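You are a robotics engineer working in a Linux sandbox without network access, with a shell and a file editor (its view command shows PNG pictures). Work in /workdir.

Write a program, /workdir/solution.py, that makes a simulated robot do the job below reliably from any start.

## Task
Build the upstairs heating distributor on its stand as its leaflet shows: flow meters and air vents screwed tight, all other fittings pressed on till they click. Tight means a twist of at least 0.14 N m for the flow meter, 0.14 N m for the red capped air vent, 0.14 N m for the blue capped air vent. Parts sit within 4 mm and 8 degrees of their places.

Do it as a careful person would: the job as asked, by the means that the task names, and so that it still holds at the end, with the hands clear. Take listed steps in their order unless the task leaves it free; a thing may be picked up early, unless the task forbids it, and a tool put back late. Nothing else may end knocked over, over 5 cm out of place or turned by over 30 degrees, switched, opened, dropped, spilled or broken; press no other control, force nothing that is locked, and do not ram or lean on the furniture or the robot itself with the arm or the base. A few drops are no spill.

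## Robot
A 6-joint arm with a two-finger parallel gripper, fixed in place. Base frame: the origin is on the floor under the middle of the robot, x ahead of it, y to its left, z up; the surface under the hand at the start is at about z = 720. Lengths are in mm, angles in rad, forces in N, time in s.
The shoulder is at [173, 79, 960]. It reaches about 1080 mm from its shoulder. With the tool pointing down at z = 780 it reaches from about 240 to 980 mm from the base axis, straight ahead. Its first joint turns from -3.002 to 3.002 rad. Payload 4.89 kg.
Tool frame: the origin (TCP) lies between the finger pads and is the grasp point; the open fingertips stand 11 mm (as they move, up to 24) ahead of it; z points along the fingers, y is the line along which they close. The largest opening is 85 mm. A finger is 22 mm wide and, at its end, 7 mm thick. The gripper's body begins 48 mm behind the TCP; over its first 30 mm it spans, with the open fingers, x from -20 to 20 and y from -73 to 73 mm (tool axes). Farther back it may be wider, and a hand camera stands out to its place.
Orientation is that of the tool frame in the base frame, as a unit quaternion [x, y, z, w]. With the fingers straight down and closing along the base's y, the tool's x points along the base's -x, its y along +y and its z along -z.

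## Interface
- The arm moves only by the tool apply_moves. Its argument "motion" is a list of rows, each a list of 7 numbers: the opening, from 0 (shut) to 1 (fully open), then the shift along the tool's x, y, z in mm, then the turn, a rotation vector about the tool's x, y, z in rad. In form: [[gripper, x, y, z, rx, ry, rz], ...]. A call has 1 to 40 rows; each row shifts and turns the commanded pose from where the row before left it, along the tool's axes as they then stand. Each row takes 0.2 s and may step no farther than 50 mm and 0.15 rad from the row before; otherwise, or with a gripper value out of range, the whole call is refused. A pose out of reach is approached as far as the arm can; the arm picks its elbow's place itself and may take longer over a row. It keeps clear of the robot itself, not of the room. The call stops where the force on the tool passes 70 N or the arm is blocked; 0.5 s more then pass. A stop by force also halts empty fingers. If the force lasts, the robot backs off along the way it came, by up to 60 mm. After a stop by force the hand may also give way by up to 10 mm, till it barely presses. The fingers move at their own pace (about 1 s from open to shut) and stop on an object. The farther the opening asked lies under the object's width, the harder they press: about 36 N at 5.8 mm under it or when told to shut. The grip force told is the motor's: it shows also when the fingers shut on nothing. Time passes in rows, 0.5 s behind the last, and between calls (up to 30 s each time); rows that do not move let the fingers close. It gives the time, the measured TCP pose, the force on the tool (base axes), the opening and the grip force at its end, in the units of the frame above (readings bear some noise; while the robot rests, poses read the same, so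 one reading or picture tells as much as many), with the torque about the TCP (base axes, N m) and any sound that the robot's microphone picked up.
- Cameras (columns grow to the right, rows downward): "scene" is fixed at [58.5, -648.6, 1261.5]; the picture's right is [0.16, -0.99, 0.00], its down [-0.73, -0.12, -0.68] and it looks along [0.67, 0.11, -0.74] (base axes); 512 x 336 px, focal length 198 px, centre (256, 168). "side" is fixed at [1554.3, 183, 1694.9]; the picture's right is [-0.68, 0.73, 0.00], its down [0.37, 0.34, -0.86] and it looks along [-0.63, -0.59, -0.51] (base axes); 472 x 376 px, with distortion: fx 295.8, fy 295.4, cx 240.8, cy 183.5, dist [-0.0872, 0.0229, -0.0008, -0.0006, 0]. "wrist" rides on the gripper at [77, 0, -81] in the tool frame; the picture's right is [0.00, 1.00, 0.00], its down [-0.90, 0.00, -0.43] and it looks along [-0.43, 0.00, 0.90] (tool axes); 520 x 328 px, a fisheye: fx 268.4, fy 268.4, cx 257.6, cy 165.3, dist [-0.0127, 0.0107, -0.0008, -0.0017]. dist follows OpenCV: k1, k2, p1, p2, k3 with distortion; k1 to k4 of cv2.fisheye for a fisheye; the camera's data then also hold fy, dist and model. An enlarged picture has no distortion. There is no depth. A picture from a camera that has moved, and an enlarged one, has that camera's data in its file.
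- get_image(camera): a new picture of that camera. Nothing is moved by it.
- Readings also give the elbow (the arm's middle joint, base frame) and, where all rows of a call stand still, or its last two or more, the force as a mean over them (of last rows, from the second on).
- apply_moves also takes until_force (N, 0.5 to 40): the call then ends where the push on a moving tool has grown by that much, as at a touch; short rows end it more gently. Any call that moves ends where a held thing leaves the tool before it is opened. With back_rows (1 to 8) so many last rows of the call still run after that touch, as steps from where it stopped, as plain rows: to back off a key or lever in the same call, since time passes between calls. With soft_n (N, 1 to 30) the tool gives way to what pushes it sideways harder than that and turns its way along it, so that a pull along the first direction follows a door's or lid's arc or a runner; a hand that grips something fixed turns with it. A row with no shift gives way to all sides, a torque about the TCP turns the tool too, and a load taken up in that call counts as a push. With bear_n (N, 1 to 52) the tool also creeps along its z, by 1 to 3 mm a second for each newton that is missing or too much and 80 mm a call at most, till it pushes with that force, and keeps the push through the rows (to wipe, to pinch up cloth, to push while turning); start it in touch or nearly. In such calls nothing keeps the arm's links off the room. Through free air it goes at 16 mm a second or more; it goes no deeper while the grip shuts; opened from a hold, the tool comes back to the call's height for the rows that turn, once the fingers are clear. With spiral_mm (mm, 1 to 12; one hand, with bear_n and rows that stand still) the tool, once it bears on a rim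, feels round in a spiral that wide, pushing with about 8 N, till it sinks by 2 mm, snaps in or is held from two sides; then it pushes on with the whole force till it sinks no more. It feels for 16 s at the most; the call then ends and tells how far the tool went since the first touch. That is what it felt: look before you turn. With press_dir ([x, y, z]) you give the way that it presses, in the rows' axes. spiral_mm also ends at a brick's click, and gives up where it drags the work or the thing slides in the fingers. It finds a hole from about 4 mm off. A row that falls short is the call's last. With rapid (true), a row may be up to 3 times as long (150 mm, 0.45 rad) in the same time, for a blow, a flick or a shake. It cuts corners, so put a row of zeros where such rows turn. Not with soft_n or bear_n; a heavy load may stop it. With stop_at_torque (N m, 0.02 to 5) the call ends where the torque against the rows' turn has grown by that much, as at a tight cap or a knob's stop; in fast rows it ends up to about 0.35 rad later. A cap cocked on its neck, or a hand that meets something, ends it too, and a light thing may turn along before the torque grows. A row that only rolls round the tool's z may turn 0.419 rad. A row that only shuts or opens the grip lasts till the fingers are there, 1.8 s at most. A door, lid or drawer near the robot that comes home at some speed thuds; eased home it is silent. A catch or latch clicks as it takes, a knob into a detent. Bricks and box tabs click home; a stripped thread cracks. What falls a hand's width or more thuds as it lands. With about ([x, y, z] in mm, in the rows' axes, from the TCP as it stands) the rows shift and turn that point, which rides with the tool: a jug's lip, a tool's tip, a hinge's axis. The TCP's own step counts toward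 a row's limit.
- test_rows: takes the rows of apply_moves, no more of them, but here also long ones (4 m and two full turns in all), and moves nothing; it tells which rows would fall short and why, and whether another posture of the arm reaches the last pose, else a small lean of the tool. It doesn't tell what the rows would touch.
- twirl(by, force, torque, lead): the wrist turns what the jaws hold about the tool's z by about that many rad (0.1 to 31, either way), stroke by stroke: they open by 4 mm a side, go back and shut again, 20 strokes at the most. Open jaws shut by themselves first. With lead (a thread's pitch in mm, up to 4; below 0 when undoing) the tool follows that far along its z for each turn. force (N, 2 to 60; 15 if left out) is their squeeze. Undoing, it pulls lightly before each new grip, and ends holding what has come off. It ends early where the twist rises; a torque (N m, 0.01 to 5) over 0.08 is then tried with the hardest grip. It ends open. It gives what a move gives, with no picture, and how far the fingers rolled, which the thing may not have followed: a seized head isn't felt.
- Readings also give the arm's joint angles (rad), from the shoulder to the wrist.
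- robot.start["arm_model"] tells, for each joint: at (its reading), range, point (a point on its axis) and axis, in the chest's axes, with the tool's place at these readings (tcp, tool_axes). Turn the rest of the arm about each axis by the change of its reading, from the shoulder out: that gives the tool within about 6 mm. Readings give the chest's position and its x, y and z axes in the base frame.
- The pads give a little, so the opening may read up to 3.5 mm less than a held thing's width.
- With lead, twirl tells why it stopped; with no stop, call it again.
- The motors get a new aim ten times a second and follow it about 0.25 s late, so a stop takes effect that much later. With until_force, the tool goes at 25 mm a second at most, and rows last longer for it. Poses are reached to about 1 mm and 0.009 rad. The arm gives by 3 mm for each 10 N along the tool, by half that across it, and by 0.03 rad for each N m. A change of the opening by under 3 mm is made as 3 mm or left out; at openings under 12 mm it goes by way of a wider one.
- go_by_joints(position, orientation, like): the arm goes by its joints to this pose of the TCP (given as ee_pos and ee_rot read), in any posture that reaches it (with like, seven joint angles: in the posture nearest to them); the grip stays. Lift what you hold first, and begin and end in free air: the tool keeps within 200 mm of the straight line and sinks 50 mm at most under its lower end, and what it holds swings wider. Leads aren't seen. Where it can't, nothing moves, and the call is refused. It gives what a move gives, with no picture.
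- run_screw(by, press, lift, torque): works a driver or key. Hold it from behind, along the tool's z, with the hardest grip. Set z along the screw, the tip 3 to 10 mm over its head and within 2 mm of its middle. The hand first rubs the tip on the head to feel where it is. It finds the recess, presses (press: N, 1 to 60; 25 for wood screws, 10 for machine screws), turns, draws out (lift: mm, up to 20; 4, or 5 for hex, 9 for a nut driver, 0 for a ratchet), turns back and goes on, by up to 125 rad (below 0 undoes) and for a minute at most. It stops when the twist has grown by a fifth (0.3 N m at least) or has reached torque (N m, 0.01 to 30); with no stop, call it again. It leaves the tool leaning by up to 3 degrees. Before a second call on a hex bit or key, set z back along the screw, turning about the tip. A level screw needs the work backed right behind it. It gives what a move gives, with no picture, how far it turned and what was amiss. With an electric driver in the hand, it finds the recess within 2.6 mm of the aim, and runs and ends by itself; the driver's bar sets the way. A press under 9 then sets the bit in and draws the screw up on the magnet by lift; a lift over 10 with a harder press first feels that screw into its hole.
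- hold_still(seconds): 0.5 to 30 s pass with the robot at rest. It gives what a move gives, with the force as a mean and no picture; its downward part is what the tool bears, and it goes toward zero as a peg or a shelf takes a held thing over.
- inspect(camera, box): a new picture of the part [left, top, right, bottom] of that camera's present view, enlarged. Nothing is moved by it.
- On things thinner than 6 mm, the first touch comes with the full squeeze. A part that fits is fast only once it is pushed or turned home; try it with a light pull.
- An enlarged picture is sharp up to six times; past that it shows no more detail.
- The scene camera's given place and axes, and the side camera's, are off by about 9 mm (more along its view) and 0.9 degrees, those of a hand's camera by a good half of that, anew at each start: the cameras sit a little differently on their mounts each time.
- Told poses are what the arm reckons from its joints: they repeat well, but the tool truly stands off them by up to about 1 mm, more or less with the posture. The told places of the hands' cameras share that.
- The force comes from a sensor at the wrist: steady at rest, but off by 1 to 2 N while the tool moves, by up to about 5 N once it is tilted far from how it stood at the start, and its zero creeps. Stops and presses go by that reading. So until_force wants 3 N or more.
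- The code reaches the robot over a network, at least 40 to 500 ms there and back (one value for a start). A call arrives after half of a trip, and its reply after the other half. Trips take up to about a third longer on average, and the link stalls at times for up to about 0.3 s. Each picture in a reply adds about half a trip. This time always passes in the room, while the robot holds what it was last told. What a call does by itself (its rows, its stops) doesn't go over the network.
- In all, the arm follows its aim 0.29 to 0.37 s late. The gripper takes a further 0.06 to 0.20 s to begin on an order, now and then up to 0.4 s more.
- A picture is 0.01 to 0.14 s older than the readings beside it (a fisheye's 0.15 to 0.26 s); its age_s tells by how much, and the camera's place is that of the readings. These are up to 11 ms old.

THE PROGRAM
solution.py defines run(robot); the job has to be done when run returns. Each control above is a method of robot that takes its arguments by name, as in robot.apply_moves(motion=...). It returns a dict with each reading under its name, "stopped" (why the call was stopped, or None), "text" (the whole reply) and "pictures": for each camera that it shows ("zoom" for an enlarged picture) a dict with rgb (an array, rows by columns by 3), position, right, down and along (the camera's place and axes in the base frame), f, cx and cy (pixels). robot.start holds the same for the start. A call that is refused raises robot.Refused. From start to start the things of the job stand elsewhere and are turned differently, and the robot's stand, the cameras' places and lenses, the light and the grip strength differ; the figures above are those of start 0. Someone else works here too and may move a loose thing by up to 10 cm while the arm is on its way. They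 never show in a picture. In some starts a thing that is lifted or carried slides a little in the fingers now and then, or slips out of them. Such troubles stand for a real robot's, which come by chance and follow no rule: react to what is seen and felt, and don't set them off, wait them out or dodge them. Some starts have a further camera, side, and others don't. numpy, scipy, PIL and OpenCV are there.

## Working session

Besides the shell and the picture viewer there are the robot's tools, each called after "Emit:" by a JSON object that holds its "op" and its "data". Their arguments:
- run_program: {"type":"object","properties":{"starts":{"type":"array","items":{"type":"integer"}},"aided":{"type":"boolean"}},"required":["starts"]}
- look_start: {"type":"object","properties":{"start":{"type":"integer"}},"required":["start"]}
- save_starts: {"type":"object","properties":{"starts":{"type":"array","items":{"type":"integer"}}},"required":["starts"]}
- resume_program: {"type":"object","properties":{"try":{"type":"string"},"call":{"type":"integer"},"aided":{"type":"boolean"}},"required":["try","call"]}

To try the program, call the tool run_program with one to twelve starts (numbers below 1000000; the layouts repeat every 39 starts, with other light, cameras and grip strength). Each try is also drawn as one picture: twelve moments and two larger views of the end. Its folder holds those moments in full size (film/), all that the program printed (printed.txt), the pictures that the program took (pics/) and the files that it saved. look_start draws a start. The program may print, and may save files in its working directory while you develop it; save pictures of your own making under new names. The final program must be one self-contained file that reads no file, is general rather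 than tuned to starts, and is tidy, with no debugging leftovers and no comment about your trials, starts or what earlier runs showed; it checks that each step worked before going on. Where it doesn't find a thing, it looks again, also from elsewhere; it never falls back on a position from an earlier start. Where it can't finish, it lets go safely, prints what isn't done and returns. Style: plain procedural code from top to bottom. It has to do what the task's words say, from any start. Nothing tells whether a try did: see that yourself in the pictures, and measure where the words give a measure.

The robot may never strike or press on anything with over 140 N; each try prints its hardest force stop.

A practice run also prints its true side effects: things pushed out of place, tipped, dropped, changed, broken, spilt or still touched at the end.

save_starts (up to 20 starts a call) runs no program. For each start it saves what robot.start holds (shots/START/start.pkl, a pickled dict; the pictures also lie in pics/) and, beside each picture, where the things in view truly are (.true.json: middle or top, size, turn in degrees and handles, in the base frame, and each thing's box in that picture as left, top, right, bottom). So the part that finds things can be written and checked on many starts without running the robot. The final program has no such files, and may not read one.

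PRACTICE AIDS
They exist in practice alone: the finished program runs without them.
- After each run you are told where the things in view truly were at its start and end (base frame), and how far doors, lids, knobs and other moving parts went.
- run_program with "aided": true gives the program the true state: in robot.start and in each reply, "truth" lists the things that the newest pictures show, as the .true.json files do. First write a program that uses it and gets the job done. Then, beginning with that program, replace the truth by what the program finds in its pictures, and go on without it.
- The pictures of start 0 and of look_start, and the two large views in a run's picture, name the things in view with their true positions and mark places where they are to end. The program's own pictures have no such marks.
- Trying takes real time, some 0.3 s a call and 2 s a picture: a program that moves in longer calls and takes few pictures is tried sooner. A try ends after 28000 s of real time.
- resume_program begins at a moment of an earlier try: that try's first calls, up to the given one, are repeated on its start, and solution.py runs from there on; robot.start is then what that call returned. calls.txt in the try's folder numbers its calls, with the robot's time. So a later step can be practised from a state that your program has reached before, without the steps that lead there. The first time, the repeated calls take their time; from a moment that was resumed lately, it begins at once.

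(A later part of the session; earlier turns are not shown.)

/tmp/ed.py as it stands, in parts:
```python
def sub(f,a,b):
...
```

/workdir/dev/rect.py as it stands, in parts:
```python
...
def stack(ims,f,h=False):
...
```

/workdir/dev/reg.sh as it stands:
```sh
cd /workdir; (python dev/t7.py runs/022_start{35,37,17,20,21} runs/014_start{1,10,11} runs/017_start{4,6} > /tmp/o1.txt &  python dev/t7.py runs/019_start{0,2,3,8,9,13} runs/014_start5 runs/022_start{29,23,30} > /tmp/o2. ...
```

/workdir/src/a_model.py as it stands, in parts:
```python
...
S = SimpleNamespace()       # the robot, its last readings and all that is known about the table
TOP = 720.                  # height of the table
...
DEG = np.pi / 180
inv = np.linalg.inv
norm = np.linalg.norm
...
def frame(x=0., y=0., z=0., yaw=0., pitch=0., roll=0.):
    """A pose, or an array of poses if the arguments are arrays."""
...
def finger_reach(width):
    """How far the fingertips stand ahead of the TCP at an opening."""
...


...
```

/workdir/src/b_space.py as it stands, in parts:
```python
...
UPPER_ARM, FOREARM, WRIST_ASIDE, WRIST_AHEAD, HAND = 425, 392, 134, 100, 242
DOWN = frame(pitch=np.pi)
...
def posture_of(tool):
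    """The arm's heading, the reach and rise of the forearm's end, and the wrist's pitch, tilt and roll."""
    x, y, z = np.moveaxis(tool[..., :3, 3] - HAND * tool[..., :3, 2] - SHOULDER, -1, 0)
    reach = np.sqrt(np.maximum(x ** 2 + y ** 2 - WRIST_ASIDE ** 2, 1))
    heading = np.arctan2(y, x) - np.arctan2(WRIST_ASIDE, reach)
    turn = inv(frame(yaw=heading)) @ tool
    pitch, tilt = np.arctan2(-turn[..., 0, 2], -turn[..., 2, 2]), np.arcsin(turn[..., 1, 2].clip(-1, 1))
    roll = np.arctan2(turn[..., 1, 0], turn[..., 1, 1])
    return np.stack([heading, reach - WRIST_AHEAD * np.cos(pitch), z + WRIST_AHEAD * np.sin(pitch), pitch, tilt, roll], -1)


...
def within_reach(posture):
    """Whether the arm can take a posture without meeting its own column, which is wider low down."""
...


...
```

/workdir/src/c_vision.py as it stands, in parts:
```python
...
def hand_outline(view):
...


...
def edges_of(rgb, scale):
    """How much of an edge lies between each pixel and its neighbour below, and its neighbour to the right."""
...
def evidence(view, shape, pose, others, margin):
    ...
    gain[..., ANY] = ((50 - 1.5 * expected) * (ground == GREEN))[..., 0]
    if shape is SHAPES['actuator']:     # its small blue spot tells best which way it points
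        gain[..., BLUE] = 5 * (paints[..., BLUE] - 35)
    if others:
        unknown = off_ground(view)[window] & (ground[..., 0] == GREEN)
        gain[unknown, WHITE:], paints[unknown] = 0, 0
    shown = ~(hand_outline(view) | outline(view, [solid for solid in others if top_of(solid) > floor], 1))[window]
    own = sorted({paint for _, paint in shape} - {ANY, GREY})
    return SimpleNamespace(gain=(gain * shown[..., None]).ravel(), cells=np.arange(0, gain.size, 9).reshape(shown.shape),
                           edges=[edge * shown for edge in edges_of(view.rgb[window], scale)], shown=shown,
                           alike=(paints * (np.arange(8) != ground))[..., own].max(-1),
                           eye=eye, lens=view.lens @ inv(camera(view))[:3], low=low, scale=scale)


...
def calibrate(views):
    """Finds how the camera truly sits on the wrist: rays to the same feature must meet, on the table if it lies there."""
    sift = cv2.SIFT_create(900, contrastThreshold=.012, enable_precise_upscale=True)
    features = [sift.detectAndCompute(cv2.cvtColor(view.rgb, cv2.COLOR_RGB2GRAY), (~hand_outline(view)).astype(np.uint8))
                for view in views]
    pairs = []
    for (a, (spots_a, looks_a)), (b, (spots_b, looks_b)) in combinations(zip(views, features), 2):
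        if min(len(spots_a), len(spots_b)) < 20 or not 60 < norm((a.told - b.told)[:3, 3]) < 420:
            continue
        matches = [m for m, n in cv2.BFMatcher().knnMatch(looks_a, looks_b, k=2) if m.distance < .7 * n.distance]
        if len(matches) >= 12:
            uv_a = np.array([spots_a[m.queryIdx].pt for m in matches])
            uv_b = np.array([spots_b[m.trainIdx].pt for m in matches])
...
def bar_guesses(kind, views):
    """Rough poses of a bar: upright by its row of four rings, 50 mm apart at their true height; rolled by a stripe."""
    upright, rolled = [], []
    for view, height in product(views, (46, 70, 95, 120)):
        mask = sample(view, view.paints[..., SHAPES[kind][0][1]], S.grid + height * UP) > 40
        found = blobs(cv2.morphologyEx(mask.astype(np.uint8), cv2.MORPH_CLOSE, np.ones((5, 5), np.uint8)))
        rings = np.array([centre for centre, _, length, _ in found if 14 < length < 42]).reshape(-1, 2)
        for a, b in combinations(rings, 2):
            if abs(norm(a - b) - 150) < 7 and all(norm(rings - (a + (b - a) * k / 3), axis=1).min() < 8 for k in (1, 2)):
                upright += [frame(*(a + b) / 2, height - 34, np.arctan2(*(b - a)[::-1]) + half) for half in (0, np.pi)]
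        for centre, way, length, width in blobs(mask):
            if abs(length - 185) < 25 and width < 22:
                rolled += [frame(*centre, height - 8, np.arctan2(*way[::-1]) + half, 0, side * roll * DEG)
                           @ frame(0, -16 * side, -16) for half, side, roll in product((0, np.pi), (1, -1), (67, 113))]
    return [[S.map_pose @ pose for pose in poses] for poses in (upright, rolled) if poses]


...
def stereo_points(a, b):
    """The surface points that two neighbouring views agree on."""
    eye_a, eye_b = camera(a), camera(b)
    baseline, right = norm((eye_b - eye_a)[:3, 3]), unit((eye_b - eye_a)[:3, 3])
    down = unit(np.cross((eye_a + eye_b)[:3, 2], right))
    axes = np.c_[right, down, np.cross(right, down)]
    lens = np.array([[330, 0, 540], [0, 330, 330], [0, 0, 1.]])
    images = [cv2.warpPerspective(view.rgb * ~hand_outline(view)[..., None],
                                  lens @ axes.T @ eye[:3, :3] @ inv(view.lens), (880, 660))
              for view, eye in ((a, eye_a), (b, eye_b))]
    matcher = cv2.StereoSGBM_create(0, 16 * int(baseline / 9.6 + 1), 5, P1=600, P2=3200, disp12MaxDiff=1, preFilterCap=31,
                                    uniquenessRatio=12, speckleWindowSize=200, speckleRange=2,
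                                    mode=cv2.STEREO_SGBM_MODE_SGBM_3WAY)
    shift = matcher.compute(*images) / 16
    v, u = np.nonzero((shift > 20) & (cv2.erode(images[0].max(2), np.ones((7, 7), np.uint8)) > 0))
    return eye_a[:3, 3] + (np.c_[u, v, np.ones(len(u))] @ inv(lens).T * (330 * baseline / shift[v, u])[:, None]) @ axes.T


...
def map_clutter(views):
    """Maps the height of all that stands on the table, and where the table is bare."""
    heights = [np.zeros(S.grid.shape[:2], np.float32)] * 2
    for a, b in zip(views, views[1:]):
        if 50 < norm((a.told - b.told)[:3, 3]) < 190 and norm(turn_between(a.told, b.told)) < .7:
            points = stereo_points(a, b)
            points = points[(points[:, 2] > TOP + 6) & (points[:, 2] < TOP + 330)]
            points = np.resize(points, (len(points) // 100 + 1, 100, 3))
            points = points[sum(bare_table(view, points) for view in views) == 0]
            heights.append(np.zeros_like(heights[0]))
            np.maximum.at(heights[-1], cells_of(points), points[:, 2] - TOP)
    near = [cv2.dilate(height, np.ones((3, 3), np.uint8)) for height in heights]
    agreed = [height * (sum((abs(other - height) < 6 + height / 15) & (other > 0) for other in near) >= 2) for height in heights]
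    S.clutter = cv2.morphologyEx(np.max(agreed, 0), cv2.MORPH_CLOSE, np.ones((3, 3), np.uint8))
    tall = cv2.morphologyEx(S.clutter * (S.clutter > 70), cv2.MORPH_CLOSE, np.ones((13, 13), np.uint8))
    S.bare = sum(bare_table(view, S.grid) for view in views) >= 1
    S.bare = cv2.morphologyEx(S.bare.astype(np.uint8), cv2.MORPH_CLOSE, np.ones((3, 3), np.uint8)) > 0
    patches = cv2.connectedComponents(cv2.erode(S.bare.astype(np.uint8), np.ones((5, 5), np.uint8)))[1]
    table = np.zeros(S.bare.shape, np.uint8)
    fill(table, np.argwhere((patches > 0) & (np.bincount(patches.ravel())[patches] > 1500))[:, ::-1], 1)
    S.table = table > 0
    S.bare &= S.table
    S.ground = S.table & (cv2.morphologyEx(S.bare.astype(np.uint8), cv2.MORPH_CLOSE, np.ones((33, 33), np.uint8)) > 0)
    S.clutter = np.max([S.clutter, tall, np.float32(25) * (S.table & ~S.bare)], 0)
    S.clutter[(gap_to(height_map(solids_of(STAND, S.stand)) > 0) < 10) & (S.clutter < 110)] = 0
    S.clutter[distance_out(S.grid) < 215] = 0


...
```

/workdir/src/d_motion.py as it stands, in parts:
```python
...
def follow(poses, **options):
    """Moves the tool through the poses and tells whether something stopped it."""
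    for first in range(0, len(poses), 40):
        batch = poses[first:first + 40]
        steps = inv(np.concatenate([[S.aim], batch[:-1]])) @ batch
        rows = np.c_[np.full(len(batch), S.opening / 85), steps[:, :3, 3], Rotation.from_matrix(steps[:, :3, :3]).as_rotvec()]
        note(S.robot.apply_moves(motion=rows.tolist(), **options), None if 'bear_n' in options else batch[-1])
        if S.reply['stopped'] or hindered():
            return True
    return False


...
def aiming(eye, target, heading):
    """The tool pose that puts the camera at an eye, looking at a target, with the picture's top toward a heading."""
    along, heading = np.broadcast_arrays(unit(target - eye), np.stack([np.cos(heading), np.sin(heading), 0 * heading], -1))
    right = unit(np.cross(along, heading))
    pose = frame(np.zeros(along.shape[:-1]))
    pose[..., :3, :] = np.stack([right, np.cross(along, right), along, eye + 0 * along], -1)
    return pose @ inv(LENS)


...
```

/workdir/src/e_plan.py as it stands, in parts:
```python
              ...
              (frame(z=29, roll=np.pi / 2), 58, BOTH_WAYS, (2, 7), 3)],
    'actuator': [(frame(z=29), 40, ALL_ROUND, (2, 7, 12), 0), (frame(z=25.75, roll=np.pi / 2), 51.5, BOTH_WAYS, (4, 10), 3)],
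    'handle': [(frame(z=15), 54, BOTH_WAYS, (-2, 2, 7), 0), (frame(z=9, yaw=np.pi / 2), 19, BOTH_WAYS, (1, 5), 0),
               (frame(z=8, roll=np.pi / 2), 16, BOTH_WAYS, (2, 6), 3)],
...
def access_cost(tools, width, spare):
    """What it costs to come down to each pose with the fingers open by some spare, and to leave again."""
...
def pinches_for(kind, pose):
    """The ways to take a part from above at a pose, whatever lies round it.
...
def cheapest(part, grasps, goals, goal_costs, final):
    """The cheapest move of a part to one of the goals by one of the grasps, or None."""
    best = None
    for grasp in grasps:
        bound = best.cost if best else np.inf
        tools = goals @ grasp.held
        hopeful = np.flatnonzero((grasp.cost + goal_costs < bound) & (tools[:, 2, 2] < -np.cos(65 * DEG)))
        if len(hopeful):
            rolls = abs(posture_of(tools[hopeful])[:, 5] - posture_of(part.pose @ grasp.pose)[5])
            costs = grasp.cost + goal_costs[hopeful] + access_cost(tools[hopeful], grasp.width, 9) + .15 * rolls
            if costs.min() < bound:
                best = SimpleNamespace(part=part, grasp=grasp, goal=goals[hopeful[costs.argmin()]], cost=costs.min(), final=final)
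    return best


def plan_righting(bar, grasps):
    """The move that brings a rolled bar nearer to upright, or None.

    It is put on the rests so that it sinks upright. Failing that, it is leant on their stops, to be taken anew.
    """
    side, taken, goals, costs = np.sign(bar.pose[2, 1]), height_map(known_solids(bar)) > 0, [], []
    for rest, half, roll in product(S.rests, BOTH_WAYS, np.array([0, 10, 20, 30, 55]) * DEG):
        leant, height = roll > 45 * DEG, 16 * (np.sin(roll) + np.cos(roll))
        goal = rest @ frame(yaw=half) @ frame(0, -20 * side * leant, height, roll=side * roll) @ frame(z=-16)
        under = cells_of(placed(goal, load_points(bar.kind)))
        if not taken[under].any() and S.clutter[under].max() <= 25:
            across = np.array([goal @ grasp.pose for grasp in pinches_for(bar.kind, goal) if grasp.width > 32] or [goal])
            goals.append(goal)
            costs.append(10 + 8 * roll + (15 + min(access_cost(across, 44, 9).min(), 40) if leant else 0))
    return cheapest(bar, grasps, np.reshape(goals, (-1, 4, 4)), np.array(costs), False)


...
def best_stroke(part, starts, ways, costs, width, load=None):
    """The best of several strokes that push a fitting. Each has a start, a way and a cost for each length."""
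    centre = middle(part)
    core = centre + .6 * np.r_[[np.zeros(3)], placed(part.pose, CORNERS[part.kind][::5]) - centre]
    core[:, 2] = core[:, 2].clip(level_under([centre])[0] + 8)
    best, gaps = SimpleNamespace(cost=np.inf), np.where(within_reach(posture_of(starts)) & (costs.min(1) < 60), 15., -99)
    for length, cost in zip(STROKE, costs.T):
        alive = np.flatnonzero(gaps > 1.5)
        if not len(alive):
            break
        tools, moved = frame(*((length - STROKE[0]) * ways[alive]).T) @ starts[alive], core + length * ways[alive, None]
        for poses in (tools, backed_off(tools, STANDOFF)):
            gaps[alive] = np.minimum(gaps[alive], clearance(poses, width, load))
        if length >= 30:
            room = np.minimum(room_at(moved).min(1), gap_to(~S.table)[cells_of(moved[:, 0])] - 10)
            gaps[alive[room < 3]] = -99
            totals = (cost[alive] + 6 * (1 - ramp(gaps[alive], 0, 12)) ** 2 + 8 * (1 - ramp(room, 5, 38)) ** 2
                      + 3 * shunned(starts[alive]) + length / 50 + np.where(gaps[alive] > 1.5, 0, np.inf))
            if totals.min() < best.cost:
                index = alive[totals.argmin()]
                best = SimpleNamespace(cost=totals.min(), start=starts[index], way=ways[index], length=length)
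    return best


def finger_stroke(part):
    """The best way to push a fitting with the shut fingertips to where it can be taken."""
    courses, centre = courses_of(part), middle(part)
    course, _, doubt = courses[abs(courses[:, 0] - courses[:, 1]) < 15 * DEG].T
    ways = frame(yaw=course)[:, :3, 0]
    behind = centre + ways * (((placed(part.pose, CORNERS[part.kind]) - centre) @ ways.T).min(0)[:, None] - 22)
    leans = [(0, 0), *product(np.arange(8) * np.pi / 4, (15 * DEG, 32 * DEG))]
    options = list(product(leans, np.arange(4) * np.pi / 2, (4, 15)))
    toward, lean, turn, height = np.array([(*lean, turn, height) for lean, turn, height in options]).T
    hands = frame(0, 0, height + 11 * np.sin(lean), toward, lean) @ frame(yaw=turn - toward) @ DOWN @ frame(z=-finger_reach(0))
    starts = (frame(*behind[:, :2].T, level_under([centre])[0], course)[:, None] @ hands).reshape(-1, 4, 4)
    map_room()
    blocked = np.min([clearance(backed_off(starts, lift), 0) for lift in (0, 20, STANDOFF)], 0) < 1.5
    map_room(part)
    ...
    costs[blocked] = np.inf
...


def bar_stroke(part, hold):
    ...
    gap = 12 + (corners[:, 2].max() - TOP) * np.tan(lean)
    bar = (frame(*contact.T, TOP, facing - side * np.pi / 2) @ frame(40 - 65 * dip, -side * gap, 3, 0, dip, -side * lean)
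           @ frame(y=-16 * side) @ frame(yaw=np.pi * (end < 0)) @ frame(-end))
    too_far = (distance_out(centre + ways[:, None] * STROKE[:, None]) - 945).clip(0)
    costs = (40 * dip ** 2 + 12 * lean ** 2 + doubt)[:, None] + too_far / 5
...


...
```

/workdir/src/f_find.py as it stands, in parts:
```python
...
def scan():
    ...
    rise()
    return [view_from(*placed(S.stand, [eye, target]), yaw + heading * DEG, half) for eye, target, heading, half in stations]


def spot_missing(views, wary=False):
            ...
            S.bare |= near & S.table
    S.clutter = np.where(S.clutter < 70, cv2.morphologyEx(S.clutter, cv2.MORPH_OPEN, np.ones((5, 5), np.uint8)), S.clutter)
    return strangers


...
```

```bash
cd /workdir && python - <<'E'
import sys; sys.path.insert(0,'dev')
from ed import *
sub('b_space.py',"""    return np.stack([heading, reach - WRIST_AHEAD * np.cos(pitch), z + WRIST_AHEAD * np.sin(pitch), pitch, tilt, roll], -1)""",
"""    reach, rise = reach - WRIST_AHEAD * np.cos(pitch), z + WRIST_AHEAD * np.sin(pitch)
    return np.stack([heading, reach, rise, pitch, tilt, roll], -1)""")
sub('c_vision.py',"""    return SimpleNamespace(gain=(gain * shown[..., None]).ravel(), cells=np.arange(0, gain.size, 9).reshape(shown.shape),
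                           edges=[edge * shown for edge in edges_of(view.rgb[window], scale)], shown=shown,
""","""    return SimpleNamespace(gain=(gain * shown[..., None]).ravel(), shown=shown,
                           cells=np.arange(0, gain.size, 9).reshape(shown.shape),
                           edges=[edge * shown for edge in edges_of(view.rgb[window], scale)],
""")
sub('c_vision.py','"""Finds how the camera truly sits on the wrist: rays to the same feature must meet, on the table if it lies there."""','"""Finds how the camera sits on the wrist: rays to the same feature must meet, on the table if it lies there."""')
sub('c_vision.py',"""    features = [sift.detectAndCompute(cv2.cvtColor(view.rgb, cv2.COLOR_RGB2GRAY), (~hand_outline(view)).astype(np.uint8))
                for view in views]""","""    features = [sift.detectAndCompute(cv2.cvtColor(view.rgb, cv2.COLOR_RGB2GRAY), np.uint8(~hand_outline(view)))
                for view in views]""")
sub('c_vision.py',"if abs(norm(a - b) - 150) < 7 and all(norm(rings - (a + (b - a) * k / 3), axis=1).min() < 8 for k in (1, 2)):","if abs(norm(a - b) - 150) < 7 and all(norm(rings - c, axis=1).min() < 8 for c in np.linspace(a, b, 4)):")
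sub('c_vision.py',"""P1=600, P2=3200, disp12MaxDiff=1, preFilterCap=31,
                                    uniquenessRatio=12, speckleWindowSize=200, speckleRange=2,""","""P1=600, P2=3200, disp12MaxDiff=1,
                                    preFilterCap=31, uniquenessRatio=12, speckleWindowSize=200, speckleRange=2,""")
sub('c_vision.py',"""    return eye_a[:3, 3] + (np.c_[u, v, np.ones(len(u))] @ inv(lens).T * (330 * baseline / shift[v, u])[:, None]) @ axes.T""",
"""    depth = 330 * baseline / shift[v, u]
    return eye_a[:3, 3] + (np.c_[u, v, np.ones(len(u))] @ inv(lens).T * depth[:, None]) @ axes.T""")
sub('c_vision.py',"""(other > 0) for other in near) >= 2) for height in heights]""","""(other > 0) for other in near) >= 2)
              for height in heights]""")
sub('d_motion.py',"""        rows = np.c_[np.full(len(batch), S.opening / 85), steps[:, :3, 3], Rotation.from_matrix(steps[:, :3, :3]).as_rotvec()]""",
"""        turns = Rotation.from_matrix(steps[:, :3, :3]).as_rotvec()
        rows = np.c_[np.full(len(batch), S.opening / 85), steps[:, :3, 3], turns]""")
sub('d_motion.py',"""np.stack([np.cos(heading), np.sin(heading), 0 * heading], -1))""","frame(yaw=heading)[..., :3, 0])")
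sub('e_plan.py',"""(2, 7, 12), 0), (frame(z=25.75""","""(2, 7, 12), 0),
                 (frame(z=25.75""")
sub('e_plan.py',"""                best = SimpleNamespace(part=part, grasp=grasp, goal=goals[hopeful[costs.argmin()]], cost=costs.min(), final=final)""",
"""                goal = goals[hopeful[costs.argmin()]]
                best = SimpleNamespace(part=part, grasp=grasp, goal=goal, cost=costs.min(), final=final)""")
sub('e_plan.py',"""            across = np.array([goal @ grasp.pose for grasp in pinches_for(bar.kind, goal) if grasp.width > 32] or [goal])
            goals.append(goal)
            costs.append(10 + 8 * roll + (15 + min(access_cost(across, 44, 9).min(), 40) if leant else 0))
""","""            across = np.array([goal @ grasp.pose for grasp in pinches_for(bar.kind, goal) if grasp.width == 44])
            goals.append(goal)
            costs.append(10 + 8 * roll + (15 + min(*access_cost(across, 44, 9), 40) if leant else 0))
""")
sub('e_plan.py',"""    best, gaps = SimpleNamespace(cost=np.inf), np.where(within_reach(posture_of(starts)) & (costs.min(1) < 60), 15., -99)
""","""    best = SimpleNamespace(cost=np.inf)
    gaps = np.where(within_reach(posture_of(starts)) & (costs.min(1) < 60), 15., -99)
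""")
sub('e_plan.py',"""    hands = frame(0, 0, height + 11 * np.sin(lean), toward, lean) @ frame(yaw=turn - toward) @ DOWN @ frame(z=-finger_reach(0))
""","""    tips = frame(0, 0, height + 11 * np.sin(lean), toward, lean) @ frame(yaw=turn - toward)
    hands = tips @ DOWN @ frame(z=-finger_reach(0))
""")
sub('e_plan.py',"""    bar = (frame(*contact.T, TOP, facing - side * np.pi / 2) @ frame(40 - 65 * dip, -side * gap, 3, 0, dip, -side * lean)
           @ frame(y=-16 * side) @ frame(yaw=np.pi * (end < 0)) @ frame(-end))
""","""    tip = frame(*contact.T, TOP, facing - side * np.pi / 2) @ frame(40 - 65 * dip, -side * gap, 3, 0, dip, -side * lean)
    bar = tip @ frame(y=-16 * side) @ frame(yaw=np.pi * (end < 0)) @ frame(-end)
""")
sub('f_find.py',"""yaw + heading * DEG, half) for eye, target, heading, half in stations]""","""yaw + heading * DEG, half)
            for eye, target, heading, half in stations]""")
sub('f_find.py',"""    S.clutter = np.where(S.clutter < 70, cv2.morphologyEx(S.clutter, cv2.MORPH_OPEN, np.ones((5, 5), np.uint8)), S.clutter)""",
"""    without_specks = cv2.morphologyEx(S.clutter, cv2.MORPH_OPEN, np.ones((5, 5), np.uint8))
    S.clutter = np.where(S.clutter < 70, without_specks, S.clutter)""")
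E
awk 'length>120 {print FILENAME":"FNR": "$0}' src/*.py; python dev/t26.py | sed 's/np.float64//g' | head -4; python dev/t7.py runs/022_start35 | head -1; python dev/build.py
```

```text
8 [(32, 7, (-0.96)), (32, 8, (-0.93)), (32, 9, (-0.89)), (32, 12, (-0.85))]
  -> ((41.1), False, 32, array([   0., -157.,   25.]), array([180.,   0., -55.]), (-0.82), array(10.)) 0.4
-150 90
2 [(32, 3, (-1.0))]
runs/022_start35 True calib 0.27 stand [-0.61  0.35] -0.10 base [-209.  647.] t 36 16
1931 lines
```

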